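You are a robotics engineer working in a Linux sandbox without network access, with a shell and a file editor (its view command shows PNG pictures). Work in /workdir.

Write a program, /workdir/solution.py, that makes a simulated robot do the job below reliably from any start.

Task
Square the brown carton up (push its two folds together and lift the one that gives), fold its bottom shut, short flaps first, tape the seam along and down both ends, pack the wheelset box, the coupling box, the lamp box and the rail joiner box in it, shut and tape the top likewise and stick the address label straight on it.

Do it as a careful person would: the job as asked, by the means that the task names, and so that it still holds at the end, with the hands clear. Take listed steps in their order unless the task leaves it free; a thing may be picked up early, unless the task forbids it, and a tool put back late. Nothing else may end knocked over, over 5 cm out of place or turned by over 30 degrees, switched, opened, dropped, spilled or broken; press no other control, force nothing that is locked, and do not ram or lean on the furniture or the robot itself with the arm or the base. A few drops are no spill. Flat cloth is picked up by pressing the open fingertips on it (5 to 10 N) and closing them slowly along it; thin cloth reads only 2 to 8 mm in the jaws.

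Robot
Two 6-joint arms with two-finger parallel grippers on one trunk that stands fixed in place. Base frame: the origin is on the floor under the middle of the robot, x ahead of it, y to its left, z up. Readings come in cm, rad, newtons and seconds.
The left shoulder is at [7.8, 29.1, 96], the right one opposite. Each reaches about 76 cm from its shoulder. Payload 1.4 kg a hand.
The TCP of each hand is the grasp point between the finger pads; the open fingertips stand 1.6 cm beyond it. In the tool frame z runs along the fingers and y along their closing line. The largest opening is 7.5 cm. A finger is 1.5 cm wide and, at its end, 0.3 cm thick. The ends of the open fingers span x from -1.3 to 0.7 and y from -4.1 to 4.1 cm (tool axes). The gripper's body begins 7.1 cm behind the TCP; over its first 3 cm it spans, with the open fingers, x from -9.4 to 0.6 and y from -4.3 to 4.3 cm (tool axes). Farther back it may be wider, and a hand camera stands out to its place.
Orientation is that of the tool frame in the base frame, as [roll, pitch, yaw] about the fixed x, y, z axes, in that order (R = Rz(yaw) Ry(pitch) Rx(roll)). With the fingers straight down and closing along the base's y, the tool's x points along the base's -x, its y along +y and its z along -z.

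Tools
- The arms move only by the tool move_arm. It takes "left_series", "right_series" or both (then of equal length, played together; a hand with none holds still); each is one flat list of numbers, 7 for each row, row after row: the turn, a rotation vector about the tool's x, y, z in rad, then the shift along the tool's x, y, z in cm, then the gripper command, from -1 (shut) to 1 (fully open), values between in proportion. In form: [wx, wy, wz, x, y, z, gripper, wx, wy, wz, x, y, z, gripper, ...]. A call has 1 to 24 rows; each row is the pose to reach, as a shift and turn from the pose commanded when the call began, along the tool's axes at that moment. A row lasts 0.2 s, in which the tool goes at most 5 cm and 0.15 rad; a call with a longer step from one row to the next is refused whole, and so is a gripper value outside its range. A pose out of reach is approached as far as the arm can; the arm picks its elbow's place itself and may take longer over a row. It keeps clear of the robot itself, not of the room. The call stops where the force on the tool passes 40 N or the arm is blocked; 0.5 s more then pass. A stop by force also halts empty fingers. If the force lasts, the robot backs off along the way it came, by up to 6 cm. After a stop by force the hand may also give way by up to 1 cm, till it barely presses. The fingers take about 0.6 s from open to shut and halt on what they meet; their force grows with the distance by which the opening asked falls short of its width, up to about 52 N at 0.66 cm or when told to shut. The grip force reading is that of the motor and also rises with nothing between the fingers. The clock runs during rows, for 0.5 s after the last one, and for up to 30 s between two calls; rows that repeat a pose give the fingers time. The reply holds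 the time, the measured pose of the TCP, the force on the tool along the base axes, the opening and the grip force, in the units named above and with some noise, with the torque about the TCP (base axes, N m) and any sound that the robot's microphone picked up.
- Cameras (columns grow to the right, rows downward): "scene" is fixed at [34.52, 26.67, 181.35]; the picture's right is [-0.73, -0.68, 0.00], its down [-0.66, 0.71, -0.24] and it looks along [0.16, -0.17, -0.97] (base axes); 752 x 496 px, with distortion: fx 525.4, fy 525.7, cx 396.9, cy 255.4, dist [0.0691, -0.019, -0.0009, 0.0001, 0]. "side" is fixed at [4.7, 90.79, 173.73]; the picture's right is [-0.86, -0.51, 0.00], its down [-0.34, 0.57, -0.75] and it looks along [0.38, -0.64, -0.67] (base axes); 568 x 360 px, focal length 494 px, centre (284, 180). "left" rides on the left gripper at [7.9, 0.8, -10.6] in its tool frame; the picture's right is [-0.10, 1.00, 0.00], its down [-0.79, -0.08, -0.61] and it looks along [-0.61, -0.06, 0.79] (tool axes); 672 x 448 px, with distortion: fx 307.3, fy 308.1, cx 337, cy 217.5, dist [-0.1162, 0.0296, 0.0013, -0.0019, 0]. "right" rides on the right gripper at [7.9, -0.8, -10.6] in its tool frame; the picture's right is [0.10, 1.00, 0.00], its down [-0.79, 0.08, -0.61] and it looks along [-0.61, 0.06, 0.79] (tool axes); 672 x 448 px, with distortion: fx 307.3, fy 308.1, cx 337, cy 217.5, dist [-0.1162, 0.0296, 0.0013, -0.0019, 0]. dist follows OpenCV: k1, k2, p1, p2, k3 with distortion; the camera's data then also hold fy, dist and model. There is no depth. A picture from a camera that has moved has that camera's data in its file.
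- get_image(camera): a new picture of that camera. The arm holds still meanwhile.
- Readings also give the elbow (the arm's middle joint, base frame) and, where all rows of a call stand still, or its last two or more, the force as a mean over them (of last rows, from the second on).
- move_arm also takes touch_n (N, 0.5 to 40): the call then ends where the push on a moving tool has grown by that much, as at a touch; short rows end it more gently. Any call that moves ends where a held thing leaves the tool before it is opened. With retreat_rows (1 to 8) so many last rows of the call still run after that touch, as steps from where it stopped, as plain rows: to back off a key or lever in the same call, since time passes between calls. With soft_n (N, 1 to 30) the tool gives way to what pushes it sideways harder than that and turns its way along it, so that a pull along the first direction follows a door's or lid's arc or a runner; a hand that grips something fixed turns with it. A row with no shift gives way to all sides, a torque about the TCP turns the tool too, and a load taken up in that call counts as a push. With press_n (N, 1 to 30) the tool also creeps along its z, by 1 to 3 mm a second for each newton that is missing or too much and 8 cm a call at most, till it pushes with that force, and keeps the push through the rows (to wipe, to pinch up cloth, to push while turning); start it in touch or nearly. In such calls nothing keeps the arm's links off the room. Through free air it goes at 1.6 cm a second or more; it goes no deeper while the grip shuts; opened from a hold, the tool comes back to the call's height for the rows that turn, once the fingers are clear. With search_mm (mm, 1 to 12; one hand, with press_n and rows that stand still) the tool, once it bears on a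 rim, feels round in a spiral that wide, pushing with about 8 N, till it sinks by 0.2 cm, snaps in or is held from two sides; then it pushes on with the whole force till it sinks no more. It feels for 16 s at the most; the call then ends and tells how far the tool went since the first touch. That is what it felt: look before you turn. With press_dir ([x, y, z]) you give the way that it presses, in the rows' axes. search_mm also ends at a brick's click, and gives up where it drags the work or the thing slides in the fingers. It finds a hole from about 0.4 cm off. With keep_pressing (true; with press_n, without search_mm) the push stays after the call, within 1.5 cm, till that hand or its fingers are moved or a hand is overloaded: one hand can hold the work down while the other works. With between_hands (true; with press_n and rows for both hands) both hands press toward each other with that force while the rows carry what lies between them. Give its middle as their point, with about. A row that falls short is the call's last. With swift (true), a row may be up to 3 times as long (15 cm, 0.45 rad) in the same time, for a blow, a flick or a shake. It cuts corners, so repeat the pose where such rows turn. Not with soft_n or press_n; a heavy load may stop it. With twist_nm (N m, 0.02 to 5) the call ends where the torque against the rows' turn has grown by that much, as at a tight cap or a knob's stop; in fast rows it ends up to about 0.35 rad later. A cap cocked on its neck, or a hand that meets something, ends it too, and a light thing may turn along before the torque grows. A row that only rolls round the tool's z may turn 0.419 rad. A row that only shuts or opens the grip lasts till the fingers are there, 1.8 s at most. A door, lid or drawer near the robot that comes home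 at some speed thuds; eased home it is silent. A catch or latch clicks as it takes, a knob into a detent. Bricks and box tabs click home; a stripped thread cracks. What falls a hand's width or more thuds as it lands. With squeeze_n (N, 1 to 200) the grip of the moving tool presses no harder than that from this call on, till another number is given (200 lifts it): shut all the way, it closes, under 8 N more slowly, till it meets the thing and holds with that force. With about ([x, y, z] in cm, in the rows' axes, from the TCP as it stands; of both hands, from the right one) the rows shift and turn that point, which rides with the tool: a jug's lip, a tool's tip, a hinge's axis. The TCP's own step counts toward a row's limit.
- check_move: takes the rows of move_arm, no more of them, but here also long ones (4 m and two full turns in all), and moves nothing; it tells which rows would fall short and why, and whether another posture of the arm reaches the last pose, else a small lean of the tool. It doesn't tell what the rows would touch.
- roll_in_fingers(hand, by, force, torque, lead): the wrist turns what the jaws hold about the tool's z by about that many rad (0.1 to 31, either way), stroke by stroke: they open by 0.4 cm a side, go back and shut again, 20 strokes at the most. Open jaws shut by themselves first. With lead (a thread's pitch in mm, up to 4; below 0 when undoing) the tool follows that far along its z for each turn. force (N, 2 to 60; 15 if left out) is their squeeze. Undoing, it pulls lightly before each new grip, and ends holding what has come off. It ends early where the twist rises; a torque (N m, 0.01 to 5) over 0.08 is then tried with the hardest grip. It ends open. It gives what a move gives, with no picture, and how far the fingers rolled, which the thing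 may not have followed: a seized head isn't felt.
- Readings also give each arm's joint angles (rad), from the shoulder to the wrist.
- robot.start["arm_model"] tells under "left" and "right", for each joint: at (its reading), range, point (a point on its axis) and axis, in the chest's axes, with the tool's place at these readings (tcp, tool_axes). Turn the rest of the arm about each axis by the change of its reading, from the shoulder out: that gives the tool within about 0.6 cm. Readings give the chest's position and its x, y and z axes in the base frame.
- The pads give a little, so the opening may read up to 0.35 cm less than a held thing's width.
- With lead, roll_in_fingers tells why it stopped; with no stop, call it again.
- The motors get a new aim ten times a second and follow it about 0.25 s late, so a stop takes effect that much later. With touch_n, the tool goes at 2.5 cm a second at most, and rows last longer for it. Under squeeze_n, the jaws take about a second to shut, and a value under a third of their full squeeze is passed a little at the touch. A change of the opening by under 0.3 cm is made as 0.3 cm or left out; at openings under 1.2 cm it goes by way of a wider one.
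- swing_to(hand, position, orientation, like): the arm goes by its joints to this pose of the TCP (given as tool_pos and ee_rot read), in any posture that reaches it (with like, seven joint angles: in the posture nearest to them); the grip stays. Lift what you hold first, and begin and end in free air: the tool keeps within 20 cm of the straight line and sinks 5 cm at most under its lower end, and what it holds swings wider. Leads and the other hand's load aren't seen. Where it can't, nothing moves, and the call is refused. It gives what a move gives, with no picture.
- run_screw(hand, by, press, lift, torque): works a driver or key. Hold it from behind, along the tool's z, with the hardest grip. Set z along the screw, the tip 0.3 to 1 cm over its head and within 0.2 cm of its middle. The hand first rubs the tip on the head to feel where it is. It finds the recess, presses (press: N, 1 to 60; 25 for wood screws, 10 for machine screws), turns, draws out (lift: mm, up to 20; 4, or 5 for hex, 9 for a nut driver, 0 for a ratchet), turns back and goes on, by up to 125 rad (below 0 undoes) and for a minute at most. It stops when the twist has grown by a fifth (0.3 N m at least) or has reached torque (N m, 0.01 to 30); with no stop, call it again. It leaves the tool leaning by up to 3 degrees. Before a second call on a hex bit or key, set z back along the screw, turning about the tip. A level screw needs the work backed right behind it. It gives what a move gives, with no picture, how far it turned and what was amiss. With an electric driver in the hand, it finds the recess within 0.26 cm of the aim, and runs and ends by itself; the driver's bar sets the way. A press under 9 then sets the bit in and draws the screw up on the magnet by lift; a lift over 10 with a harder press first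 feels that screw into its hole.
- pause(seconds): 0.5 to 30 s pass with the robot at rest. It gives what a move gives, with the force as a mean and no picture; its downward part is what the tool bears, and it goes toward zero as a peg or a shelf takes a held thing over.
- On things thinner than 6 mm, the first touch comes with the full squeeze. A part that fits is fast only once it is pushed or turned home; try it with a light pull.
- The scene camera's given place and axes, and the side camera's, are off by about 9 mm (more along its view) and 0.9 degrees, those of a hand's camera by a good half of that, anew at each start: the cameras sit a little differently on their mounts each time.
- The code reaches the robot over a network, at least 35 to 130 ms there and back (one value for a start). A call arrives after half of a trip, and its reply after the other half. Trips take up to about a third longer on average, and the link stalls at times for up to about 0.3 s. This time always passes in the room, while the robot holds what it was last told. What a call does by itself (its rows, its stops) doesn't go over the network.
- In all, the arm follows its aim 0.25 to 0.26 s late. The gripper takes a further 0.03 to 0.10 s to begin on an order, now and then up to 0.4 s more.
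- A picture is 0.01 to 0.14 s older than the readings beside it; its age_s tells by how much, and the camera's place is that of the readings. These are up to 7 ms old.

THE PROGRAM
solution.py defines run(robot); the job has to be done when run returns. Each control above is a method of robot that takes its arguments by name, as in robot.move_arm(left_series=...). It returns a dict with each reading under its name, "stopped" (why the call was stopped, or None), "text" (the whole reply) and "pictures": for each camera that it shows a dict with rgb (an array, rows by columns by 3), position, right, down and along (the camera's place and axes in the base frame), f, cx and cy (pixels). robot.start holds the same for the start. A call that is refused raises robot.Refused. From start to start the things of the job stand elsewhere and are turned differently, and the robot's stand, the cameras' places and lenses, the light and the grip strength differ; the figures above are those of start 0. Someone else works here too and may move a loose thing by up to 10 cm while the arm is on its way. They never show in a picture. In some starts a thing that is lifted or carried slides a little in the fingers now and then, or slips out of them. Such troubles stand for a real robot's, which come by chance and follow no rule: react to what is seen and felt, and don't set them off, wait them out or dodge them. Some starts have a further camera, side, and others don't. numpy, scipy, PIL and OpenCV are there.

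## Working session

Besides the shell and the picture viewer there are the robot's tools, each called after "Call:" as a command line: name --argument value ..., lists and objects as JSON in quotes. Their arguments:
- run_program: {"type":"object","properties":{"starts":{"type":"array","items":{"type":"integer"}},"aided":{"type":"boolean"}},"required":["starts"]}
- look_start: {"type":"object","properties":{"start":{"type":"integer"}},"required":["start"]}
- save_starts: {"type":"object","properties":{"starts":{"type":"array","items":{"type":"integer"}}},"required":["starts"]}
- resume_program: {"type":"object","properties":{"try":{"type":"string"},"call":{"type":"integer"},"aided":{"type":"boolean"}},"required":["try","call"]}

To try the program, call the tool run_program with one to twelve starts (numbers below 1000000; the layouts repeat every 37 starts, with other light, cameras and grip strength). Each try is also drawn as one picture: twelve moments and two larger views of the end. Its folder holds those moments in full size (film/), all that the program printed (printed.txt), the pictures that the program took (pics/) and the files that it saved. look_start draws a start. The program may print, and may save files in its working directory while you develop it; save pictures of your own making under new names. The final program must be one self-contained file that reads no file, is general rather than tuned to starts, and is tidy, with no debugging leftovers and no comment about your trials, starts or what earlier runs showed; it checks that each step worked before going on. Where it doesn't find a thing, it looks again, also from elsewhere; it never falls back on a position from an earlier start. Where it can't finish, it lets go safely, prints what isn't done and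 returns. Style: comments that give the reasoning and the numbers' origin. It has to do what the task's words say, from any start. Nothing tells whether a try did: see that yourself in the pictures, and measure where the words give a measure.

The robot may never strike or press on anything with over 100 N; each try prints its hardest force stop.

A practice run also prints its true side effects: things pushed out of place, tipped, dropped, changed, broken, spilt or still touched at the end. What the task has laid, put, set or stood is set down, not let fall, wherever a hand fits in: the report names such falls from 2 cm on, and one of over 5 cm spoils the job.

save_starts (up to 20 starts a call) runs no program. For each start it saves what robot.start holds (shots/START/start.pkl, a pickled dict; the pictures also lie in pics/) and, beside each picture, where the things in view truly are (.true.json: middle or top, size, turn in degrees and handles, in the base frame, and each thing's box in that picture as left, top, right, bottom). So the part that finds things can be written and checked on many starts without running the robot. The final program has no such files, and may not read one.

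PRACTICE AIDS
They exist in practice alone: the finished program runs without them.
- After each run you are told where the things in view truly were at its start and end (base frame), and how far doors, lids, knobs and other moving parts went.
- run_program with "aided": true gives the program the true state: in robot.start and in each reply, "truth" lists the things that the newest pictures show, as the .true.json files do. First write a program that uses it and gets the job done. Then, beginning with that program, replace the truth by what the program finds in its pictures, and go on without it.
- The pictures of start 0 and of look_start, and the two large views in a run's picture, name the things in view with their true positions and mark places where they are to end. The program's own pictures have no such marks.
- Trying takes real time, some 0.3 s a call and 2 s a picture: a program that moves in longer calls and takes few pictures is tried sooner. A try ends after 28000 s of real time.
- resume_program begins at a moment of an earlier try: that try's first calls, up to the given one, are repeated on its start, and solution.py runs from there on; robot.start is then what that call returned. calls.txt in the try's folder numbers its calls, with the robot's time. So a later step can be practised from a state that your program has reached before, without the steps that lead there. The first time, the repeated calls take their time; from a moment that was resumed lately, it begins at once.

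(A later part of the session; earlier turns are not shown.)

```bash
cd /workdir && cat src/c_rig.py
```

```text
# ---------------------------------------------------------------------------------------
# Moving the hands
# ---------------------------------------------------------------------------------------

WIDE = 7.5          # the largest opening
NOTHING = vec(0, 0, 0)

# A waypoint: where the hand's working point is to be, the tool's axes, the force that the
# point is to exert there, and the opening (None leaves it as it is).
Goal = namedtuple("Goal", "p R push gap", defaults=(NOTHING, None))


class Hand:
    def __init__(self, name, side):
        self.name, self.side = name, side
        self.arm = Arm(side)      # as it truly is, once it has been calibrated
        self.nominal = Arm(side)  # as the robot takes it to be
        self.gap = WIDE           # the opening last asked for
        self.point = NOTHING      # the working point, in the tool's axes from the fingertips
        self.source = None        # where it took a box from
        self.take(None, (), None)

    def take(self, name, cargo, refuge, weight=(NOTHING, NOTHING)):
        """Cargo is the thing as balls; the refuge a goal where it is out of the way."""
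        self.holds, self.cargo, self.refuge, self.weight = name, cargo, refuge, weight

    def let_go(self):
        self.take(None, (), None)
        self.work_with(NOTHING)

    def read(self, reply):
        R = Rotation.from_euler("xyz", reply[self.name + "_ee_rot"]).as_matrix()
        self.reading = vec(*reply[self.name + "_tool_pos"]) + TIP * R[:, 2], R
        self.joints = self.nominal.inverse(*self.reading)[0]
        self.tip, self.R = self.arm.forward(self.joints)[:2]
        self.width = reply[self.name + "_gripper_width"]

    @property
    def p(self):
        """Where the working point is, by the readings."""
        return self.tip + self.R @ self.point

    def restart(self):
        """The robot takes the measured pose as its new command after a stop."""
        self.command = self.reading
        self.goal = Goal(self.p, self.R)

    def joints_for(self, goal):
        return self.arm.inverse(goal.p - goal.R @ self.point, goal.R)

    def work_with(self, point):
        self.goal = self.goal._replace(p=self.goal.p + self.goal.R @ (point - self.point))
        self.point = point

    def command_for(self, goal):
        joints, room = self.joints_for(goal)
        if room < -0.15:
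            raise Snag(f"the {self.name} hand can't reach {goal.p.round()}")
        return self.nominal.forward(self.arm.brace(joints, [self.weight, (self.point, -goal.push)]))[:2]

    def bulk(self, joints, gap=None):
        return self.arm.bulk(joints, self.gap if gap is None else gap, self.cargo)

    def covers(self):
        """Blocks that stand for this arm where it may hide something from a camera."""
        links = self.arm.forward(self.joints)[2]
        upper = np.linspace(self.arm.turret, links[0], 5)
        parts = [((-4.4, 0, -11), (5.5, 5.5, 3)), ((-4.4, 0, -18), (3.6, 3.6, 4)),
                 ((5.5, 0, -13.2), (5.2, 2, 2))]
        for y in (-self.width / 2 - 0.5, self.width / 2 + 0.5):
            parts += [((-1.5, y, -1.5), (2.5, 0.7, 1.7)), ((-3.5, y, -5.5), (4.5, 1.5, 2.5))]
        return ([Block(self.tip + self.R @ middle, self.R, vec(*half)) for middle, half in parts]
                + [Block(p, LEVEL, vec(3.8, 3.8, 3.8)) for p in (*links, *upper)])


class Rig:
    """The two arms, and what they have to keep clear of."""

    def __init__(self, robot):
        self.robot = robot
        self.left, self.right = self.hands = Hand("left", 1), Hand("right", -1)
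        self.obstacles = {}
        self.heard = Counter()
        self.read(robot.start)
        for hand in self.hands:
            hand.restart()

    def read(self, reply):
        for hand in self.hands:
            hand.read(reply)
        for sounds in re.findall(r"heard: (.*)", reply["text"]):
            self.heard.update(re.findall(r"\w+", sounds))

    def other(self, hand):
        return self.right if hand is self.left else self.left

    def blocks(self, without=()):
        return [b for name, group in self.obstacles.items() if name not in without for b in group]

    def pause(self, seconds):
        self.read(self.robot.pause(seconds=seconds))

    def send(self, goals, **options):
        """Plays one row for each goal. Tells whether a touch ended it; any other stop snags."""
        rows = {hand: [] for hand in goals}
        last = {hand: hand.command for hand in goals}
        for step in zip(*goals.values()):
            ahead = {hand: hand.command_for(goal) for hand, goal in zip(goals, step)}
            # Bracing can lengthen a row beyond the 5 cm and 0.15 rad allowed.
            parts = max(int(max(length(ahead[h][0] - last[h][0]) / 4.6,
                                length(rotvec(last[h][1].T @ ahead[h][1])) / 0.145)) + 1 for h in goals)
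            for hand, goal in zip(goals, step):
                (p0, R0), (p1, R1) = last[hand], ahead[hand]
                rows[hand] += [(p0 + (p1 - p0) * share, blend(R0, R1, share), goal)
                               for share in np.arange(1, parts + 1) / parts]
            last = ahead
        for first in range(0, len(next(iter(rows.values()))), 24):
            series = {}
            for hand in goals:
                p0, R0 = hand.command
                series[hand.name + "_series"] = [
                    float(number) for p, R, goal in rows[hand][first:first + 24]
                    for number in (*rotvec(R0.T @ R), *((p - TIP * R[:, 2] - p0) @ R0 + TIP * Z),
                                   np.clip(2 * goal.gap / WIDE - 1, -1, 1))]
            reply = self.robot.move_arm(**series, **options)
            self.read(reply)
            for hand in goals:
                p, R, hand.goal = rows[hand][first:first + 24][-1]
                hand.command, hand.gap = (p, R), hand.goal.gap
            if reply["stopped"]:
                for hand in self.hands:
                    hand.restart()
                if "touch_n" in options:
                    return True
                raise Snag("a move was stopped: " + reply["stopped"][:60])
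            short = [hand for hand in goals if re.search(
                rf"^{hand.name}.*(out of reach|would meet)", reply["text"], re.MULTILINE)]
            for hand in short:
                hand.restart()
            if short:
                raise Snag(f"the {short[0].name} hand fell short of its pose")
        return False

    def move(self, paths, step=1.5, **options):
        """Takes the hands together through their goals, along straight lines of step cm a row."""
        goals = {hand: [hand.goal._replace(gap=hand.gap)] for hand in paths}
        for targets in zip(*paths.values()):
            starts = [goals[hand][-1] for hand in paths]
            # The force changes by 3 N a row at the most, so that it doesn't come as a blow.
            count = max(int(max(length(b.p - a.p) / step, length(b.push - a.push) / 3,
                                length(rotvec(a.R.T @ b.R)) / min(0.08 * step, 0.13))) + 1
                        for a, b in zip(starts, targets))
            for hand, a, b in zip(paths, starts, targets):
                gap = a.gap if b.gap is None else b.gap
                goals[hand] += [Goal(a.p + (b.p - a.p) * share, blend(a.R, b.R, share),
                                     a.push + (b.push - a.push) * share, a.gap + (gap - a.gap) * share)
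                                for share in np.arange(1, count + 1) / count]
        return self.send({hand: rows[1:] for hand, rows in goals.items()}, **options)

    def go(self, hand, *goals, **options):
        return self.move({hand: goals}, **options)

    def shift(self, hand, *offsets, **options):
        """Moves the hand by these offsets from its last goal, and lets its push go."""
        p, R = hand.goal[:2]
        return self.go(hand, *[Goal(p + offset, R) for offset in offsets], **options)

    def grip(self, hand, gap, **options):
        self.send({hand: [hand.goal._replace(gap=gap)] * 3}, **options)

    def settle(self, hand, goal, within=0.1):
        """Goes to a goal in free air and takes out what the joints' friction leaves over."""
        self.go(hand, goal, step=1)
        for _ in range(2):
            if length(goal.p - hand.p) > within:
                self.go(hand, goal._replace(p=hand.goal.p + 0.8 * (goal.p - hand.p)))

    def feel(self, goals, before=1.0, beyond=2.0, stride=0.4):
        """Edges the hands along their pushes till they meet something near their goals, and
        leaves them bearing on it. Gives how much farther off it was, averaged over the hands.

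        The force reading is swamped by friction, but a hand that stops following is plain.
        """
        ways = {hand: goal.push / length(goal.push) for hand, goal in goals.items()}

        def at(depth):
            return {hand: [goal._replace(p=goal.p + ways[hand] * depth, push=NOTHING)]
                    for hand, goal in goals.items()}

        def reached():
            return np.mean([(hand.p - goal.p) @ ways[hand] for hand, goal in goals.items()])

        # The run-up turns the joints' friction the way it will act from here on.
        self.move({hand: far + at(-before)[hand] for hand, far in at(-before - 1).items()}, step=0.8)
        last = reached()
        lag = np.clip(-before - last, 0, 0.4)
        for depth in np.arange(stride - before, beyond, stride):
            self.move(at(depth))
            if reached() - last < 0.45 * stride:
                offset = reached() + lag
                self.move({hand: [goal._replace(p=goal.p + ways[hand] * offset)]
                           for hand, goal in goals.items()})
                return offset
            last = reached()
        raise Snag("nothing was felt where it should be")

    def travel(self, goals):
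        """Takes the hands to their goals, one after the other, clear of everything known."""
        for order in (list(goals), list(goals)[::-1]):
            routes = self.routes({hand: goals[hand] for hand in order})
            if routes:
                for hand, rows in routes.items():
                    self.send({hand: rows})
                return
        raise Snag("there is no free way for the " + " and ".join(h.name for h in goals) + " hand")

    def routes(self, goals):
        postures = {hand: hand.joints for hand in self.hands}
        routes = {}
        for hand, goal in goals.items():
            gap = hand.gap if goal.gap is None else goal.gap
            end, room = hand.joints_for(goal)
            if room < -0.04:
                raise Snag(f"the {hand.name} hand can't reach {goal.p.round()}")
            other = self.other(hand)
            route = find_route(postures[hand], end, partial(hand.bulk, gap=max(gap, hand.width)),
                               self.blocks(), other.bulk(postures[other]))
            if route is None:
                return None
            postures[hand] = end
            # Rows as long as a row may be, evenly spaced along the route.
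            joints = np.vstack([np.linspace(a, b, 40) for a, b in zip(route, route[1:])])
            tips, axes, _ = hand.arm.forward(joints)
            turns = length(rotvec(np.swapaxes(axes[:-1], 1, 2) @ axes[1:]))
            way = np.cumsum([0, *np.maximum(length(np.diff(tips, axis=0)) / 4, turns / 0.13) + 1e-9])
            marks = np.linspace(0, way[-1], int(way[-1]) + 2)[1:]
            tips, axes, _ = hand.arm.forward(np.column_stack([np.interp(marks, way, q) for q in joints.T]))
            routes[hand] = [Goal(tip + R @ hand.point, R, NOTHING, gap) for tip, R in zip(tips, axes)]
        return routes

    def ease(self, hand, goals, without=()):
        """1 if the arm has 8 degrees of room in its joints and 1.5 cm of air at all these
        goals; less as it gets tight, below 0 where it doesn't work."""
        joints, room = hand.joints_for(Goal(np.array([g.p for g in goals]), np.array([g.R for g in goals])))
        middles, radii = hand.bulk(joints, goals[0].gap)
        air = (distances(middles, self.blocks(("bench", *without))) - radii[:, None]).min()
        return min(np.degrees(room.min()) / 8, air / 1.5, 1)

    def choose(self, hand, styles, goals_of, without=()):
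        """The first style of doing something that is easy for the arm, or else the easiest."""
        best = None, -np.inf
        for style in styles:
            ease = self.ease(hand, goals_of(style), without)
            if ease == 1:
                return style
            best = max(best, (style, ease), key=lambda pair: pair[1])
        return best[0]
```

```bash
cd /workdir && cat src/d_vision.py
```

```text
# ---------------------------------------------------------------------------------------
# Seeing: a thing is found by laying its outline and colours over the picture
# ---------------------------------------------------------------------------------------

# Hue (degrees) of each colour, and how far it may stray under a colour cast.
HUES = {"red": (0, 16), "orange": (31, 12), "yellow": (50, 14), "green": (140, 45),
        "blue": (218, 22)}
DIRECTIONS = 12   # edges are sorted into so many directions


class Shape:
    """What a thing looks like in its own axes: solid blocks, edges and coloured spots."""

    def __init__(self):
        self.blocks, self.points, self.tangents, self.spots = [], [], [], {}

    def edge(self, start, end, spacing=0.7):
        count = int(length(end - start) / spacing) + 1
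        shares = (np.arange(count)[:, None] + 0.5) / count
        self.points.append(start + (end - start) * shares)
        self.tangents.append(np.tile((end - start) / length(end - start), (count, 1)))

    def outline(self, corners, spacing=0.7):
        for start, end in zip(corners, np.roll(corners, 1, axis=0)):
            self.edge(start, end, spacing)

    def ring(self, middle, radius):
        self.outline([middle + radius * vec(cos(a), sin(a), 0) for a in range(0, 360, 12)])

    def sheet(self, corner, a, b, open_start=False, open_end=False):
        """A rectangle of card that spans a and b from its corner. An end that runs on into
        the next sheet is open: it shows no edge."""
        self.edge(corner, corner + b)
        self.edge(corner + a, corner + a + b)
        for start, is_open in ((corner, open_start), (corner + b, open_end)):
            if not is_open:
                self.edge(start, start + a)
        u, v = a / length(a), b / length(b)
        self.blocks.append(Block(corner + (a + b) / 2, np.column_stack([u, v, np.cross(u, v)]),
                                 vec(length(a), length(b), 0.03) / 2))

    def cuboid(self, middle, size, spacing=0.7):
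        half = vec(*size) / 2
        top = middle + half * np.array([(1, 1, 1), (1, -1, 1), (-1, -1, 1), (-1, 1, 1)])
        self.outline(top, spacing)
        self.outline(top - Z * size[2], spacing)
        for corner in top:
            self.edge(corner, corner - Z * size[2], spacing)
        self.blocks.append(Block(vec(*middle), LEVEL, half))

    def paint(self, colour, xs, ys, zs):
        grid = np.stack(np.meshgrid(xs, ys, zs), -1).reshape(-1, 3)
        self.spots[colour] = np.vstack([self.spots.get(colour, grid[:0]), grid])


def hidden(points, eye, blocks, slack=0.25):
    """Which points have a block between them and the eye, not counting one they lie on."""
    if not blocks:
        return np.zeros(len(points), bool)
    start, halves = in_blocks(points, blocks)
    ray = in_blocks(eye, blocks)[0] - start
    distance = length(ray)
    ray /= distance[..., None]
    ray[np.abs(ray) < 1e-6] = 1e-6
    a, b = (-halves - start) / ray, (halves - start) / ray
    enters, leaves = np.minimum(a, b).max(-1), np.maximum(a, b).min(-1)
    return ((leaves > np.maximum(enters, slack)) & (leaves < distance)).any(-1)


class View:
    """One picture, freed of distortion, with maps of its edges and colours."""

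    def __init__(self, picture, covers=(), shrink=1):
        self.eye = vec(*picture["position"])
        self.axes = np.array([picture[name] for name in ("right", "down", "along")], float)
        self.focal = vec(picture["f"], picture.get("fy", picture["f"])) / shrink
        self.centre = (vec(picture["cx"], picture["cy"]) + 0.5) / shrink - 0.5
        self.covers = list(covers)
        lens = np.vstack([np.column_stack([np.diag(self.focal), self.centre]), Z])
        distortion = vec(*picture.get("dist", [0] * 5))
        rgb = cv2.resize(picture["rgb"], None, fx=1 / shrink, fy=1 / shrink, interpolation=cv2.INTER_AREA)
        filled = cv2.undistort(np.ones(rgb.shape[:2], np.float32), lens, distortion)
        self.filled = cv2.erode(filled, np.ones((7, 7)), borderValue=0)
        self.rgb = rgb = cv2.undistort(rgb, lens, distortion)
        self.hue, self.saturation, self.value = cv2.split(
            cv2.cvtColor(cv2.GaussianBlur(rgb, (0, 0), 0.8).astype(np.float32) / 255,
                         cv2.COLOR_RGB2HSV))

        # Logarithms make an edge as strong in shadow as in light. Card on wood differs
        # more in tint than in brightness, so the two tints count double.
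        red, green, blue = cv2.split(np.log(rgb.astype(np.float32) + 15))
        layers = [cv2.GaussianBlur(layer, (0, 0), blur) for layer, blur in (
            ((red + green + blue) / 3, 0.7), (2 * (red - green), 1.2), (2 * (green - blue), 1.2))]
        slopes = np.array([np.gradient(layer) for layer in layers])
        across = [np.sqrt(((slopes[:, 0] * float(cos(a)) - slopes[:, 1] * float(sin(a))) ** 2).sum(0))
                  for a in np.arange(DIRECTIONS) * 180 / DIRECTIONS]
        # An edge changes the picture across itself but not along itself. A step of 2 % a
        # pixel counts half, so that faint card edges weigh nearly as much as black on white.
        excess = [np.maximum(across[k] - across[k - DIRECTIONS // 2], 0) for k in range(DIRECTIONS)]
        self.edges = np.array([cv2.GaussianBlur(e / (e + 0.02), (0, 0), 0.7) for e in excess])
        # Where the edges lie amid others, as in print, a match says little.
        self.edges -= np.array([cv2.blur(e, (11, 11)) for e in self.edges]) * 0.5
        # A cut edge shows its flutes, a pattern that changes the picture in every direction.
        busy = np.min([cv2.GaussianBlur(slope, (0, 0), 1.3) for slope in across], 0)
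        busy = np.maximum(busy - 1.2 * np.median(busy), 0)
        self.colours = {"flutes": busy / (busy + 0.015)}

    def moved(self, error):
        """The same picture from a camera that is shifted and turned by these six numbers."""
        view = copy.copy(self)
        view.eye, view.axes = self.eye + error[:3], self.axes @ turn(error[3:]).T
        return view

    def colour(self, name):
        """From 0 to 1: how well each pixel has this colour."""
        if name not in self.colours:
            saturation, value = self.saturation, self.value
            if name == "white":
                match = np.clip((0.35 - saturation) * 6, 0, 1) * np.clip((value - 0.4) * 5, 0, 1)
            elif name == "dark":
                match = np.clip((0.45 - value) * 5, 0, 1) * np.clip((0.6 - saturation) * 5, 0, 1)
            elif name == "slate":
                match = (np.abs(self.hue - 205) < 45) * np.clip(saturation * 8, 0, 1)
            else:
                hue, stray = HUES[name]
                match = (np.exp(-(fold_angle(self.hue - hue) / stray) ** 2)
                         * np.clip(saturation / 0.7, 0, 1))
            self.colours[name] = match.astype(np.float32)
        return self.colours[name]

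    def pixels(self, points):
        local = (points - self.eye) @ self.axes.T
        return local[..., :2] / np.maximum(local[..., 2:], 1) * self.focal + self.centre

    def traces(self, points, ahead):
        """For bits of edge from points to ahead: their pixels, normals and directions."""
        uv = self.pixels(points)
        run = self.pixels(ahead) - uv
        angle = np.arctan2(run[..., 1], run[..., 0])
        return (uv, np.stack([-np.sin(angle), np.cos(angle)], -1),
                np.round(angle / np.pi * DIRECTIONS).astype(int) % DIRECTIONS)

    def shows(self, points):
        inside = sample(self.filled[None], self.pixels(points), 0) > 0.9
        return inside & ~hidden(points, self.eye, self.covers)

    def readings(self, shape, places, spread=0):
        """What the maps show on the shape's edges, and then on its spots of each colour, at
        each of the places (rows of x, y, z, yaw); with each, which points are in view.

        What is hidden is worked out at the first place, so the others must lie near it.
        With a spread, an edge may be that many pixels off.
        """
        c, s = cos(places[:, 3:]), sin(places[:, 3:])
        eye = Place(places[0, :3], places[0, 3]).local(self.eye)

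        def placed(points):
            x, y, z = points.T
            return np.stack([c * x - s * y, s * x + c * y, z + 0 * c], -1) + places[:, None, :3]

        points, tangents = np.vstack(shape.points), np.vstack(shape.tangents)
        keep = ~hidden(points, eye, shape.blocks)
        points, ahead = placed(points[keep]), placed(points[keep] + tangents[keep] * 0.3)
        uv, _, direction = self.traces(points, ahead)
        yield sample(self.spread(spread), uv, direction), self.shows(points[0])
        for name, spots in shape.spots.items():
            spots = placed(spots[~hidden(spots, eye, shape.blocks)])
            yield sample(self.colour(name)[None], self.pixels(spots), 0), self.shows(spots[0])

    def match(self, shape, places, spread=0):
        """How well the shape fits at each of the places. What is covered counts a little
        against a place, or a sliver would fit best."""
        edges, *tints = [(values * clear).sum(-1) / (clear.sum() + 0.15 * (~clear).sum() + 1e-6)
                         for values, clear in self.readings(shape, places, spread)]
        return edges + 0.5 * sum(tints) / max(len(tints), 1)

    def evidence(self, shape, place):
        """For choosing between shapes. It is summed, not averaged: each edge or spot that
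        is there counts for a shape, and each that is missing counts against it."""
        edges, *tints = self.readings(shape, np.array([[*place.p, place.yaw]]))
        return (edges[0][0] - 0.15) @ edges[1] + sum(2 * (values[0] - 0.4) @ clear for values, clear in tints)

    def spread(self, reach):
        if reach not in self.colours:
            patch = np.ones((2 * reach + 1,) * 2, np.uint8)
            self.colours[reach] = np.array([cv2.dilate(e, patch) for e in self.edges])
        return self.colours[reach]

    def polish(self, shape, place, step=0.5):
        """Climbs from a place to the best fit nearby; gives that place and its score."""
        radius = length(np.vstack(shape.points)[:, :2]).mean()
        moves = np.array([(x, y, 0, np.degrees(a / radius))
                          for x in (0, -1, 1) for y in (0, -1, 1) for a in (0, -1, 1)])
        best = np.append(place.p, place.yaw)
        while step > 0.04:
            scores = self.match(shape, best + moves * step)
            best = best + moves[scores.argmax()] * step
            step *= 0.5 if scores.argmax() == 0 else 0.9
        return Place(best[:3], best[3]), scores.max()

    def find(self, shape, guess, reach, swing):
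        """The best fit within reach (cm in x and y) and swing (degrees) of a guess."""
        radius = length(np.vstack(shape.points)[:, :2]).mean()
        # A grid whose nearest node is at most three pixels off, tile by tile.
        step = 5 * length(guess.p - self.eye) / self.focal[0]
        yaws = guess.yaw + both_ways(swing, np.degrees(step / radius))
        tile = np.stack(np.meshgrid(*[both_ways(3 * step, step)] * 2, [0]), -1).reshape(-1, 3)
        leads, reach = [], np.broadcast_to(reach, 2) + step / 2
        for x in both_ways(reach[0] + 3 * step, 7 * step):
            for y in both_ways(reach[1] + 3 * step, 7 * step):
                nodes = [node for node in tile + (x, y, 0) if (np.abs(node[:2]) < reach + 1e-3).all()]
                for sector in np.array_split(np.sort(yaws), int(swing / 20) + 1):
                    sector = sector[np.argsort(np.abs(sector - sector.mean()))]
                    places = np.array([(*guess.p + node, yaw) for yaw in sector for node in nodes])
                    scores = self.match(shape, places, spread=2)
                    leads.append((scores.max(), places[scores.argmax()]))
        leads.sort(key=lambda lead: -lead[0])
        fits = [self.polish(shape, Place(row[:3], row[3]), step / 2) for _, row in leads[:5]]
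        return max(fits, key=lambda fit: fit[1])

    def confirms(self, shape, place, enough, within):
        """Whether the thing is still at its place, and fits nowhere near much better."""
        near, score = self.find(shape, place, 2.5, 5) if within > 2 else self.polish(shape, place)
        best, best_score = self.find(shape, place, 8 if within > 2 else 12, 5)
        return (score > enough and length(near.p - place.p) < within
                and (length(best.p - place.p) < within or best_score < 1.15 * score))


def both_ways(reach, step):
    """0, then steps to either side as far as reach."""
    count = int(reach / step + 1e-6)
    return np.array(sorted(range(-count, count + 1), key=abs)) * step


def sample(maps, uv, layer):
    """Values of the maps between their pixels."""
    uv = np.clip(uv, 0, vec(*maps.shape[:0:-1]) - 1.001)
    (u, v), (s, t) = np.moveaxis(uv.astype(int), -1, 0), np.moveaxis(uv % 1, -1, 0)
    return ((maps[layer, v, u] * (1 - s) + maps[layer, v, u + 1] * s) * (1 - t)
            + (maps[layer, v + 1, u] * (1 - s) + maps[layer, v + 1, u + 1] * s) * t)


def box_shape(name, size):
    """A small box about the middle of its foot. White print covers the middle of its top."""
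    colour, (long, wide, high) = BOXES[name][0], size
    shape = Shape()
    shape.cuboid(Z * high / 2, (long, wide, high), spacing=0.4)
    along, across = np.linspace(-0.43, 0.43, 7) * long, np.linspace(-0.4, 0.4, 5) * wide
    shape.paint(colour, along, across[[0, -1]], high)
    shape.paint(colour, along[[0, -1]], across, high)
    return shape


def board_shape():
    shape = Shape()
    x, y = BOARD[0] / 2, BOARD[1] / 2
    shape.outline([vec(x, y, 0), vec(x, -y, 0), vec(-x, -y, 0), vec(-x, y, 0)], spacing=1.5)
    shape.paint("slate", np.linspace(1 - x, x - 1, 15), (1 - y, y - 1), 0)
    shape.paint("slate", (1 - x, x - 1), np.linspace(1 - y, y - 1, 7), 0)
    return shape


def label_shape(on_feeder):
    """The label about its middle, the overhanging end toward -x."""
    shape = Shape()
    x, y = LABEL[0] / 2, LABEL[1] / 2
    shape.outline([vec(x, y, 0), vec(x, -y, 0), vec(-x, -y, 0), vec(-x, y, 0)], spacing=0.4)
    shape.paint("white", np.linspace(0.4 - x, x - 0.4, 9), (0.4 - y, y - 0.4), 0)
    if on_feeder:
        shape.paint("dark", np.linspace(-2, 7.5, 6), (-5, 5), 0)
        shape.paint("dark", (6.6, 7.7), np.linspace(-4, 4, 5), 0)
    return shape


def gun_shape():
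    """The tape gun on its side, about the point of the bench under its handle's middle."""
    shape = Shape()
    shape.cuboid(Z * 2.9, (13, 2.2, 3.4))
    shape.paint("red", np.linspace(-6, 6, 12), (-0.4, 0.4), 4.6)
    hub = vec(13, 2.45, 5.5)
    shape.ring(hub, 5.5)
    shape.ring(hub, 3.8)
    shape.paint("red", hub[0] + vec(-2, 0, 2), hub[1] + vec(-2, 0, 2), hub[2])
    shape.ring(vec(23.5, -3.3, 5.5), 1.25)
    return shape


def flat_shape():
    """The flat carton about the middle of its lower long wall; from above only the left
    and the back wall show, with their flaps and the slots between them."""
    shape = Shape()
    left, crease, right = HALF_Y, HALF_Y - 2 * HALF_X, -HALF_Y - 2 * HALF_X
    shape.outline([vec(OPEN, left, 0.9), vec(OPEN, right, 0.9),
                   vec(-OPEN, right, 0.9), vec(-OPEN, left, 0.9)])
    shape.edge(vec(-OPEN, crease, 1.2), vec(OPEN, crease, 1.2))
    for x in (-LONG_HINGE, LONG_HINGE):
        shape.edge(vec(x, left, 1.2), vec(x, right, 1.2), spacing=2)
    return shape


def fingertip_shape(hand, view):
    """The outline of the last 3 cm of the shut fingers, drawn at the height of their tips."""
    points = np.array([(x, y * thick, -back) for y in (-1, 1) for x, thick, back in (
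        (0.4, 0.3, 0.3), (-1.1, 0.2, 0.3), (0.4, 0.7, 3.3), (-4.1, 0.3, 3.3))])
    rays = hand.tip + points @ hand.R.T - view.eye
    level = view.eye - hand.tip + rays * (hand.tip - view.eye)[2] / rays[:, 2:]
    hull = cv2.convexHull(level[:, :2].astype(np.float32), returnPoints=False)[:, 0]
    shape = Shape()
    for a, b in zip(hull, np.roll(hull, 1)):
        if max(points[a, 2], points[b, 2]) > -3:
            shape.edge(level[a], level[b], spacing=0.2)
    # The finger has a recess of the same shape; only its outline has no finger beside it.
    rim = np.vstack(shape.points)
    outward = np.cross(np.vstack(shape.tangents), Z)
    outward *= np.sign((outward * (rim - level.mean(0))).sum(1))[:, None]
    shape.spots = {"finger": rim - 0.4 * outward, "beside": rim + 0.5 * outward}
    return shape


class Carton(namedtuple("Carton", "place lying foot_shut shear near far left right taped",
                        defaults=(0, 0, 0, 0, 0, False))):
    """The opened carton. Its place is the middle of its walls. The end that is worked on
    next is up, or faces the robot while it lies; the other end is its foot. Shear is how
    many degrees its corners are out of square, the far (or upper) wall to the left.
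    The next four are how far the flaps of the working end are folded."""

    def grounded(self):
        """The same, with its middle at the height that the bench gives it."""
        height = MID_X * cos(self.shear) + CARD / 2 if self.lying else SHUT if self.foot_shut else OPEN
        return self._replace(place=self.place._replace(p=vec(*self.place.p[:2], BENCH + height)))

    def shape(self):
        shape = Shape()
        across, along, up = (ry(-90) if self.lying else LEVEL).T
        slant = across * cos(self.shear) + along * sin(self.shear)
        walls = ((-slant * MID_X, along * MID_Y, LONG_HINGE, self.near),
                 (slant * MID_X, along * MID_Y, LONG_HINGE, self.far),
                 (along * MID_Y, slant * MID_X, SHORT_HINGE, self.left),
                 (-along * MID_Y, slant * MID_X, SHORT_HINGE, self.right))
        rims = []
        for middle, half, hinge, fold in walls:
            inward = np.cross(up, half) / length(half)
            inward *= -np.sign(inward @ middle)
            foot = hinge if self.foot_shut else hinge + FLAP
            shape.sheet(middle - half - up * foot, 2 * half, up * (foot + hinge), open_end=abs(fold) < 25)
            flap = FLAP * (up * cos(fold) + inward * sin(fold))
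            shape.sheet(middle - half * 0.97 + up * hinge, 1.94 * half, flap, open_start=True, open_end=self.taped)
            if flap[2] > 2:
                rims.append(middle + up * hinge + flap + half * np.linspace(-0.9, 0.9, 15)[:, None])
        if rims:
            shape.spots["flutes"] = np.vstack(rims)
        for x in (-TAPE / 2, TAPE / 2) if self.taped else ():
            shape.edge(vec(x, -END, SHUT), vec(x, END, SHUT))
        return shape

    def block(self):
        flaps = min(self.near, self.far, self.left, self.right)
        top, foot = SHUT + FLAP * max(cos(flaps), 0), SHUT if self.foot_shut else OPEN
        long = 2 * (END + MID_X * abs(sin(self.shear)))
        if self.lying:
            return block(self.place, ((foot - top) / 2, 0, 0), (top + foot, long, 2 * MID_X + CARD))
        return block(self.place, (0, 0, (top - foot) / 2), (2 * MID_X + CARD, long, top + foot))

    def mended(self, view):
        """The same, moved by the little that makes it fit the view."""
        place = view.polish(self.shape(), self.place)[0]
        return self if place.differs(self.place, 1.5, 5) else self._replace(place=place)

    def limits(self, name):
        """Left alone, a flap springs back but doesn't fold any further. A short flap stays
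        down under a long one."""
        if name == "shear":
            return -75, 45
        held = name in ("left", "right") and max(self.near, self.far) > 25
        return 70 if held else -15, min(getattr(self, name) + 20, 93)

    def with_angles(self, view, unknown):
        """Tries the unknown angles in turn, and mends the place after each round."""
        carton = self
        for steps in both_ways(100, 5), both_ways(6, 2):
            for name in unknown:
                low, high = self.limits(name)
                angles = [a for a in getattr(carton, name) + steps if low <= a <= high]
                carton = max([carton] + [carton._replace(**{name: a}).grounded() for a in angles],
                             key=lambda c: view.evidence(c.shape(), c.place))
            carton = carton._replace(place=view.polish(carton.shape(), carton.place)[0])
        return carton

    def fit(self, view, unknown):
        """The carton as the view shows it, and the score."""
        fits = [view.polish(self.shape(), self.place), view.find(self.shape(), self.place, 12, 35)]
        place = fits[int(fits[1][1] > 1.05 * fits[0][1])][0]
        carton = self._replace(place=place)
        if unknown and not self.taped:
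            # From above, a flap's lean can pass for a shift of the whole, so both are tried.
            shifts = ([(0, 0)] + [(1.2, 0), (-1.2, 0)] * ("far" in unknown)
                      + [(0, 1.2), (0, -1.2)] * ("left" in unknown))
            carton = max((self._replace(place=Place(place.at(x, y, 0), place.yaw)).with_angles(view, unknown)
                          for x, y in shifts), key=lambda c: view.evidence(c.shape(), c.place))
        return carton, view.polish(carton.shape(), carton.place)[1]
```

```bash
cd /workdir && cat src/e_calib.py && sed -n 1,400p src/f_job.py
```

```text
# ---------------------------------------------------------------------------------------
# Calibrating. The joints' zeros are off by up to 5 degrees, the cameras by up to one.
# The things on the bench have known sizes and heights, and all three cameras see them:
# least squares finds the errors with which all the pictures agree.
# ---------------------------------------------------------------------------------------

def spreads(shift, angle):
    return np.append([shift] * 3, [np.radians(angle)] * 3)


class Calibration:
    """Errors holds what is wrong with each camera, arm, hand picture and thing's place;
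    scales holds how much is usual. A sight gives a view as it is under some errors."""

    def __init__(self, hands, things, scene):
        self.things, self.tips = things, []
        self.scales = {"scene": spreads(0.6, 0.55), **{name: vec(3, 3, 3) for name in things}}
        for hand in hands:
            self.scales[hand.name] = np.append(np.radians((0.6, 0.6, 0.6, 3, 2, 3)), (0.2, 0.1, 0.1))
            self.scales[hand.name, "camera"] = spreads(0.35, 0.35)
        self.errors = {name: 0 * scale for name, scale in self.scales.items()}
        self.sights = [lambda errors: scene.moved(errors["scene"])]

    def place(self, name, errors):
        place, (x, y, yaw) = self.things[name][1], errors[name]
        return Place(place.p + (x, y, 0), place.yaw + yaw)

    def edges(self, view):
        """The bits of edge that a view should show: for each thing, their starts and ends."""
        bits = {}
        for name, (shape, _) in self.things.items():
            place = self.place(name, self.errors)
            points, tangents = np.vstack(shape.points), np.vstack(shape.tangents)
            world = points @ place.R.T + place.p
            keep = (~hidden(points, place.local(view.eye), shape.blocks) & view.shows(world)
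                    & ((world - view.eye) @ view.axes[2] > 5))
            bits[name] = np.array([points, points + 0.3 * tangents])[:, keep]
        return bits

    def placed(self, bits, errors):
        places = {name: self.place(name, errors) for name in bits}
        return np.concatenate([bits[name] @ place.R.T + place.p for name, place in places.items()], 1)

    def add_fingertips(self, view, hand):
        """From a scene picture. The fingers are told by being grey and new since the first
        picture, as their brightness depends on the light."""
        first = self.sights[0](self.errors)
        change = cv2.GaussianBlur(np.log((view.rgb + 15.0) / (first.rgb + 15.0)), (0, 0), 0.8)
        finger = np.clip(np.abs(change).max(-1) * 5 - 0.5, 0, 1) * np.clip((0.4 - view.saturation) * 6, 0, 1)
        view.colours.update(finger=finger, beside=1 - finger)
        place, score = view.find(fingertip_shape(hand, view), Place(hand.tip, 0), 4.5, 0)
        if score > 0.8:
            self.tips.append((hand, hand.joints, view.pixels(place.p)))

    def add_hand_picture(self, view, hand):
        """The joints' play moves each picture a little more. To begin with, it takes up the
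        whole turn that brings the things' edges onto those in the picture."""
        key, joints = len(self.sights), hand.joints
        self.scales[key] = spreads(0.12, 0.3)
        self.errors[key] = np.zeros(6)

        def sight(errors):
            arm = Arm(hand.side, errors[hand.name])
            return arm.carry(view, joints, errors[hand.name, "camera"]).moved(errors[key])

        def score(play):
            uv, _, direction = guess.moved(play).traces(*bits)
            return sample(guess.spread(2), uv, direction).mean()

        guess = sight(self.errors)
        bits = self.placed(self.edges(guess), self.errors)
        if bits.shape[1] > 100:
            turns = np.stack(np.meshgrid(both_ways(8, 1), both_ways(8, 1), both_ways(8, 2)), -1).reshape(-1, 3)
            self.errors[key] = max(np.pad(np.radians(turns) @ guess.axes, ((0, 0), (3, 0))), key=score)
        self.sights.append(sight)

    def edge_misses(self, sight, reach):
        """Looks across each bit of edge for the picture's edge. Gives a function that tells,
        for any errors, by how much the two miss each other."""
        view = sight(self.errors)
        bits = self.edges(view)
        uv, normals, direction = view.traces(*self.placed(bits, self.errors))
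        offsets = both_ways(reach, 0.25)[:, None]
        values = sample(view.edges, uv + offsets[..., None] * normals, direction) - 0.1 * (offsets / reach) ** 2
        offsets = offsets[values.argmax(0)]
        found = uv + offsets * normals
        # Neighbouring bits share their errors, so each counts as if it were 3 pixels off.
        # One that lies far off has likely found another edge.
        weights = np.clip(values.max(0) / 0.4, 0, 1) / 3 / np.hypot(1, 2.5 * offsets[:, 0] / reach)
        return lambda errors: weights * (
            (sight(errors).pixels(self.placed(bits, errors)[0]) - found) * normals).sum(1)

    def tip_misses(self, errors):
        view = self.sights[0](errors)
        return np.ravel([view.pixels(Arm(hand.side, errors[hand.name]).forward(joints)[0]) - pixel
                         for hand, joints, pixel in self.tips])

    def solve(self):
        scales = np.concatenate(list(self.scales.values()))
        cuts = np.cumsum([len(scale) for scale in self.scales.values()])[:-1]
        plays = 6 * (len(self.sights) - 1)

        def unpacked(x):
            return dict(zip(self.scales, np.split(x * scales, cuts)))

        def misses(x):
            errors = unpacked(x)
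            return np.concatenate([x] + [term(errors) for term in terms])

        x = np.concatenate(list(self.errors.values())) / scales
        for reach, patience in zip((4, 4, 3, 3, 3, 2, 2, 2), (30, 10, 5, 3, 2, 2, 2, 2)):
            terms = [self.edge_misses(sight, reach) for sight in self.sights] + [self.tip_misses]
            now = misses(x)
            slopes = np.array([misses(x + 0.01 * step) - now for step in np.eye(len(x))]).T / 0.01
            # A match that stays far off is likely false, and counts less and less.
            weights = 1 / np.hypot(1, now / patience)
            weights[:len(x) - plays] = 1
            x = x - np.linalg.lstsq(slopes * weights[:, None], now * weights, rcond=None)[0]
            self.errors = unpacked(x)


# ---------------------------------------------------------------------------------------
# The job
# ---------------------------------------------------------------------------------------

# For the things that lie about: shape, least score of a true match, middle and size.
THINGS = {
    "board": (board_shape(), 0.4, (0, 0, -BOARD[2] / 2), BOARD),
    "label": (label_shape(True), 0.7, (1.4, 0, -3.75), (14.2, 12, 7.5)),
    "gun": (gun_shape(), 0.45, (9.3, 1.75, 2.9), (30.7, 12.5, 5.8)),
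    "flat carton": (flat_shape(), 0.2, (0, -HALF_X, 0.6), (2 * OPEN, 2 * (HALF_X + HALF_Y), 1.2)),
    **{name: (None, 0.42) for name in BOXES},
}
CARTON_SCORE = 0.22
TRIES = 5


def sliding_grasp(tilt, gun, up=0):
    return Goal(gun.at(0, 0, 1 + up), aim(gun.yaw, tilt))


def working_grasp(gun, up=0):
    """4 cm ahead of the handle's middle, with the tool's x toward the gun's nose: only so
    can the wrist roll it through the whole stroke."""
    return Goal(gun.at(4, 0, 0.5 + up), aim(gun.yaw, 0, 180))


# The gun in the working grasp.
ROLLER = vec(19.5, 3.3, -2.4)      # its middle, from the fingertips
ROLLER_RADIUS = 1.25
GUN_WEIGHT = vec(7.5, 0, -1.9), -4.3 * Z
GUN_BALLS = ([(x, 0, -2.4, 2) for x in (-9, -5, -1)]
             + [(9 + 4 * cos(a), -2.45 + 4 * sin(a), z, 1.6) for a in range(0, 360, 45) for z in (-3.8, -1)]
             + [(x, y, z, 1.4) for x, y in ((19.5, 3.3), (17, 1), (15, 2.5)) for z in (-3.9, -0.9)])

# The carton is worked on with its right end turned toward the right arm, which can then
# reach round to the far flap while the left hand brings the gun from the near side.
WORK_YAW = -22
PACKING_LEAN = 17   # lifts the hand's camera over the short flap

# Where the left and the right fingertips are shown to the scene camera: x, y and azimuth.
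SHOWING = (((50, 38, -15), (48, -10, 45)), ((52, 22, -50), (52, 6, 80)), ((44, 20, -30), (42, 4, 60)))


class Job:
    def __init__(self, robot):
        self.robot = robot
        self.rig = Rig(robot)
        self.left, self.right = self.rig.hands
        self.places = {}
        self.carton = None
        self.scene_error = NOTHING, LEVEL
        self.sizes = {name: size for name, (_, size) in BOXES.items()}   # as they lie
        self.attitudes = []    # how else the carton may be lying if a turn goes wrong
        self.way_out = []      # takes the left hand out of the carton
        self.lost = set()      # boxes that have been handled, so that their places are in doubt

    def steps(self):
        """What is to be done, in order."""
        close = (("fold the short flaps of the {}", self.fold_short_flaps),
                 ("fold the long flaps of the {}", self.fold_long_flaps),
                 ("tape the {}", self.tape))
        return [("find the things", self.survey),
                ("lay the tape gun ready", self.park_gun),
                ("square the carton up", self.square),
                ("stand the carton bottom up", self.stand_up),
                *[(name.format("bottom"), step) for name, step in close],
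                ("turn the carton over", self.turn_over),
                *[("pack the " + name, partial(self.pack, name)) for name in BOXES],
                *[(name.format("top"), step) for name, step in close],
                ("put the tape gun back", self.return_gun),
                ("stick the label on", self.stick_label)]

    def attempt(self, step):
        """Every step starts from what it finds, so after a snag it can simply be run again."""
        for tries in range(TRIES):
            try:
                if tries:
                    self.clear_hands()
                    self.take_stock()
                return step()
            except (Snag, self.robot.Refused) as snag:
                if tries == TRIES - 1:
                    raise Snag(str(snag)) from snag
                print(f"Once more, since {snag}.")

    def clear_hands(self):
        """Lets go of the carton, backs away from it and puts down what is carried."""
        rig = self.rig
        for hand in rig.hands:
            hand.restart()
            if hand.holds in THINGS and hand.holds != "label" and hand.width < 1:
                self.note(hand.holds, self.places[hand.holds])
                hand.let_go()
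        pinching = [hand for hand in rig.hands if not hand.holds and 0.12 < hand.width and hand.gap == 0]
        if pinching:
            rig.send({hand: [hand.goal._replace(gap=hand.width + 1.5)] * 3 for hand in pinching})
        way_out, self.way_out = self.way_out, []
        above = [goal for goal in way_out if goal.p[2] > self.left.p[2]]
        if above:
            rig.go(self.left, *above)
        for hand in rig.hands:
            # The best of some short ways: back along the fingers, up, or out to either side.
            ways = [4 * way + 2 * Z for way in (-hand.R[:, 2], Z, Y, -Y, -X)]
            eases = [rig.ease(hand, [Goal(hand.p + way, hand.R)]) for way in ways]
            if rig.ease(hand, [hand.goal]) < 1 and max(eases) > rig.ease(hand, [hand.goal]):
                rig.shift(hand, ways[np.argmax(eases)], step=1)
        if self.left.holds == "gun":
            self.lay_gun_down()

    def take_stock(self):
        if self.carton:
            self.see_carton("shear", "near", "far", "left", "right")

    def give_up(self):
        for wind_down in (self.clear_hands, self.put_boxes_down, self.rest):
            try:
                wind_down()
            except (Snag, self.robot.Refused) as snag:
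                print(f"While letting go: {snag}.")

    # -- Looking ------------------------------------------------------------------------

    def look(self, camera="scene"):
        picture = self.robot.get_image(camera=camera)["pictures"][camera]
        view = View(picture, self.left.covers() + self.right.covers(), 1 if camera == "scene" else 2)
        if camera == "scene":
            self.correct(view)
        return view

    def correct(self, view):
        shift, turned = self.scene_error
        view.eye, view.axes = view.eye + shift, view.axes @ turned.T

    def rest(self, *hands):
        """Takes the hands out of the view: out to the sides, or with a load to its refuge."""
        goals = {hand: hand.refuge if hand.holds else Goal(vec(29, 55 * hand.side, 100), aim(47 * hand.side, 30))
                 for hand in hands or self.rig.hands}
        goals = {hand: goal for hand, goal in goals.items() if length(goal.p - hand.p) > 3}
        if goals:
            self.rig.travel(goals)

    def note(self, name, place):
        self.places[name] = place
        bulk = ((0, 0, self.sizes[name][2] / 2), self.sizes[name]) if name in BOXES else THINGS[name][2:]
        self.rig.obstacles[name] = [block(place, *bulk)]

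    def shape(self, name):
        return box_shape(name, self.sizes[name]) if name in BOXES else THINGS[name][0]

    def note_carton(self, carton):
        self.carton = carton.grounded()
        self.rig.obstacles["carton"] = [self.carton.block()]

    def spot(self, view, name, guesses, reach, swing):
        """Notes the thing's place if the view shows it near one of the guesses."""
        place, score = max((view.find(self.shape(name), guess, reach, swing) for guess in guesses),
                           key=lambda fit: fit[1])
        if name in BOXES and swing == 90:
            # A box that may have fallen can lie on any face, and on the board or beside it.
            place = place._replace(p=vec(*place.p[:2], self.ground(place.p)))
            long, wide, high = BOXES[name][1]
            fits = [(*view.find(box_shape(name, size), place, 2, 90), size, bonus) for size, bonus in (
                ((long, wide, high), 0.05), ((long, high, wide), 0), ((wide, high, long), 0))]
            place, score, self.sizes[name], _ = max(fits, key=lambda fit: fit[1] + fit[3])
        if score > THINGS[name][1]:
            self.note(name, place)
        return score > THINGS[name][1]

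    def ground(self, point):
        """The height of what lies under a point: the carton's floor, the board or the bench."""
        for place, half, height in ((self.carton and self.carton.place, (HALF_X, HALF_Y), 2 * CARD),
                                    (self.places["board"], (BOARD[0] / 2, BOARD[1] / 2), BOARD[2])):
            if place and (np.abs(place.local(point)[:2]) < half).all():
                return BENCH + height
        return BENCH

    def search(self, name):
        """Finds a thing that is no longer where it was: from above, else from the hands."""
        last = self.places[name]
        reach, swing = (22, 90) if name in BOXES else (12, 45)
        self.rest()
        if self.spot(self.look(), name, [last], reach, swing):
            return
        hand = self.left if last.p[1] > 5 else self.right
        toward = last.p - hand.arm.turret
        for azimuth in bearing(toward) + vec(0, 25, -25):
            goal = self.rig.choose(hand, [Goal(last.p + rz(azimuth) @ vec(-back, 0, 22), aim(azimuth, 16 + back))
                                          for back in (9, 15, 21)], lambda goal: [goal])
            self.rig.travel({hand: goal})
            if self.spot(self.look(hand.name), name, [last], 12, swing):
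                return
        raise Snag(f"the {name} is not to be found")

    def reach_for(self, name, goals_of, camera):
        """Travels to goals beside a thing, and makes sure that it hasn't been moved since."""
        for _ in range(3):
            before = self.places[name]
            self.rig.travel(goals_of(before))
            # A hand's camera may look 5 degrees past where it is said to.
            if self.look(camera).confirms(self.shape(name), before, 0.8 * THINGS[name][1],
                                          1.2 if camera == "scene" else 2.5):
                return before
            self.search(name)
            if length(self.places[name].p - before.p) < 1:
                self.rig.travel(goals_of(self.places[name]))
                return self.places[name]
        raise Snag(f"the {name} keeps being elsewhere")

    def see_carton(self, *unknown):
        """Measures the carton's place and the named angles, and tells how it lies."""
        for _ in range(2):
            self.rest()
            view = self.look()
            carton, score = max((guess.fit(view, unknown) for guess in (self.carton, *self.attitudes)),
                                key=lambda fit: view.evidence(fit[0].shape(), fit[0].place))
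            if score > CARTON_SCORE * (2 if carton.shape().spots else 1):
                self.attitudes = []
                return self.note_carton(carton)
            unknown = "shear", "near", "far", "left", "right"
        raise Snag("the carton is not to be seen as it should be")

    def approach(self, goals_of):
        """Travels to goals beside the carton, and makes sure that it hasn't been moved."""
        for _ in range(3):
            before = self.carton.place
            self.rig.travel(goals_of(before))
            if self.look().confirms(self.carton.shape(), before, CARTON_SCORE, 0.8):
                return before
            self.see_carton()
            if not self.carton.place.differs(before, 0.8, 3):
                self.rig.travel(goals_of(self.carton.place))
                return self.carton.place
        raise Snag("the carton keeps being elsewhere")

    def survey(self):
        # Till the things are found, all that is lower than the feeder counts as taken.
        # Behind the work stands the instruction card.
        self.rig.obstacles = {"bench": [Block(vec(100, 0, BENCH - 20), LEVEL, vec(73, 200, 20))],
                              "trunk": [Block(vec(0, 0, 66.5), LEVEL, vec(15, 45, 20))],
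                              "card": [Block(vec(80, 25, 95), LEVEL, vec(15, 27, 15))],
                              "unseen": [Block(vec(65, 0, BENCH), LEVEL, vec(35, 70, 9))]}
        self.calibrate()
        self.rest()
        view = self.look()
        found = self.spot(view, "board", [Place(vec(57, -18, BENCH + BOARD[2]), 0)], (12, 16), 35)
        if found:
            board = self.places["board"]
            ends = [Place(board.at(11 * end, 0, LABEL_Z - board.p[2]), board.yaw + 90 - 90 * end)
                    for end in (1, -1)]
            found = (self.spot(view, "label", ends, 6, 15)
                     and all(self.spot(view, name, [board], (20, 10), 30) for name in BOXES))
        if not (found and self.spot(view, "flat carton", [Place(vec(48, 20, BENCH), 0)], (10, 18), 35)):
            raise Snag("not everything is in view")
        guess = Place(vec(42, 42, BENCH), 0)
        if not self.spot(view, "gun", [guess], (10, 18), 35):
            self.places["gun"] = guess
            self.search("gun")
        del self.rig.obstacles["unseen"]
        self.gun_home = self.places["gun"]
        corners = np.array([board.at(x * BOARD[0] / 2, y * BOARD[1] / 2, 0) for x in (-1, 1) for y in (-1, 1)])
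        # There is bench at least as near as the board and the gun's butt, which lie on it.
        self.front = min(corners[:, 0].min(), self.gun_home.at(-6.5, 0, 0)[0])
        self.board_edge = corners[:, 1].max()

    def calibrate(self):
        """The scene camera is a centimetre and a degree off. Show it the fingertips, flat
        side up, over the middle of the work, and correct it so that it agrees with them."""
        self.scene_error = NOTHING, LEVEL
        tips, rays = [], []
        for poses in SHOWING:
            self.rig.travel({hand: Goal(vec(x, y, 93), aim(azimuth, 68, 90 * hand.side), gap=0)
                             for hand, (x, y, azimuth) in zip(self.rig.hands, poses)})
            view = self.look()
            view.covers = []
            for hand in self.rig.hands:
                place, score = view.find(fingertip_shape(hand, view), Place(hand.tip, 0), 5, 0)
                if score > 0.8:
                    tips.append(hand.tip)
                    rays.append((place.p - view.eye) / length(place.p - view.eye))
        if len(tips) < 2:
            raise Snag("the scene camera doesn't show the fingertips")
        # Least squares for a shift and a turn, each in units of its usual size: 0.3 cm for
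        # a fingertip, 0.7 cm and half a degree an axis for the camera.
        terms, misses = [np.eye(6)], [np.zeros(6)]
        for tip, ray in zip(tips, rays):
            across = np.eye(3) - np.outer(ray, ray)
            swung = np.cross(np.eye(3), ray).T * length(tip - view.eye)
            terms.append(np.hstack([across * 0.7, swung * np.radians(0.5)]) / 0.3)
            misses.append(across @ (tip - view.eye) / 0.3)
        error = np.linalg.lstsq(np.vstack(terms), np.hstack(misses), rcond=None)[0]
        self.scene_error = error[:3] * 0.7, turn(error[3:] * np.radians(0.5))

    # -- The tape gun ---------------------------------------------------------------------

    def grasp_gun(self, grasp):
        """Shuts the left hand on the handle; grasp gives its goal for a place of the gun."""
        rig, hand = self.rig, self.left
        gun = self.reach_for("gun", lambda gun: {hand: grasp(gun, 6)._replace(gap=WIDE)}, "left")
        rig.go(hand, grasp(gun))
        rig.grip(hand, 0, squeeze_n=200)
        if not 1.5 < hand.width < 3:   # the handle is 2.2 cm thick
            self.let_gun_go()
            raise Snag("the fingers missed the gun's handle")
        return gun

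    def let_gun_go(self):
        self.rig.grip(self.left, WIDE)
        self.rig.shift(self.left, 6 * Z, step=2.5)

    def slide_gun(self, target):
        """Slides the gun over the bench. It turns about its handle with its nose far from
        the robot, so it goes outward before it turns to the left, and turns back first."""
        def way(gun):
            return gun, Place(target.p, gun.yaw) if target.yaw > gun.yaw else Place(gun.p, target.yaw), target

        tilt = self.rig.choose(self.left, (0, 8, 16, 24), lambda tilt: [
            sliding_grasp(tilt, place, up) for place in way(self.places["gun"]) for up in (0, 6)],
            without=("gun", "flat carton"))
        gun = self.grasp_gun(partial(sliding_grasp, tilt))
        self.rig.go(self.left, *[sliding_grasp(tilt, place) for place in way(gun)[1:]], step=2)
        self.let_gun_go()
        self.note("gun", target)

    def park_gun(self):
        """Lays the gun out of the carton's way, nose to the left, where the wrist can
        take it from both sides."""
        first = max(50, self.places["flat carton"].p[1] + 22, self.flat_spot().p[1] + 22)
        spots = [Place(vec(self.front + x, first + y, BENCH), yaw)
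                 for y in (0, -2, -4) for x in (9, 7.5, 6) for yaw in (98, 103, 108)]

        def grasps(gun):
            return [grasp(gun, up) for grasp in (partial(sliding_grasp, 0), working_grasp) for up in (0, 6)]

        self.gun_park = self.rig.choose(self.left, spots, grasps, without=("gun", "flat carton"))
        self.slide_gun(self.gun_park)

    def return_gun(self):
        self.slide_gun(self.gun_home)

    def take_gun(self):
        hand = self.left
        gun = self.grasp_gun(working_grasp)
        del self.rig.obstacles["gun"]
        hand.take("gun", GUN_BALLS, working_grasp(gun, 6), GUN_WEIGHT)
        self.rig.shift(hand, NOTHING, 6 * Z)
        hand.work_with(ROLLER)
        hand.refuge = hand.goal

    def lay_gun_down(self):
        hand, gun = self.left, self.gun_park
        hand.work_with(NOTHING)
        self.rig.travel({hand: working_grasp(gun, 5)})
        self.rig.go(hand, working_grasp(gun, 0.5), step=0.8)
        hand.let_go()
        self.rig.go(hand, working_grasp(gun))
        self.let_gun_go()
        self.note("gun", gun)

    # -- Squaring -------------------------------------------------------------------------

    def flat_spot(self):
        """Where both hands get at the folds: the right one needs 4 cm beside the board."""
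        return Place(vec(48.5, max(20, self.board_edge + 29), BENCH), -6)

    def drag_flat(self, target):
        """Slides the flat carton with a fingertip on each of its upper walls."""
        def tip(style, place, height, force=0):
            x, y, azimuth, tilt = style
            R = aim(azimuth, tilt)
            return Goal(place.at(x, y, height) - 0.6 * R[:, 0], R, -force * Z, 0)

        styles = {hand: self.rig.choose(
            hand, [(x, y, azimuth, tilt) for tilt in (15, 30, 45) for x in (0, -4)],
            lambda style: [tip(style, place, height) for place in (self.places["flat carton"], target)
                           for height in (1, 5)], without=("flat carton",))
            for hand, y, azimuth in ((self.left, 5, -10), (self.right, -19, 40))}

        def tips(place, height, force=0):
            return {hand: tip(style, place, height, force) for hand, style in styles.items()}

        flat = self.reach_for("flat carton", partial(tips, height=5), "scene")
        stations = tips(flat, 1.3), tips(flat, 0.9, 6), tips(target, 0.9, 6), tips(target, 1.3), tips(target, 5)
        self.rig.move({hand: [goals[hand] for goals in stations] for hand in styles}, step=1)
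        self.note("flat carton", target)
        self.search("flat carton")

    def square(self):
        if self.carton is None:
            self.open_flat()
        self.lean_over()
        self.see_carton("shear")
        if abs(self.carton.shear) > 12:
            raise Snag("the carton doesn't stay square")

    def open_flat(self):
        """The right fingertip has to bear on its fold at the height of the crease, about a
        centimetre above where it bears on the bench; only then do the two layers part.
        Lower, the carton is lifted shut; higher, the fingertip slips over it."""
```

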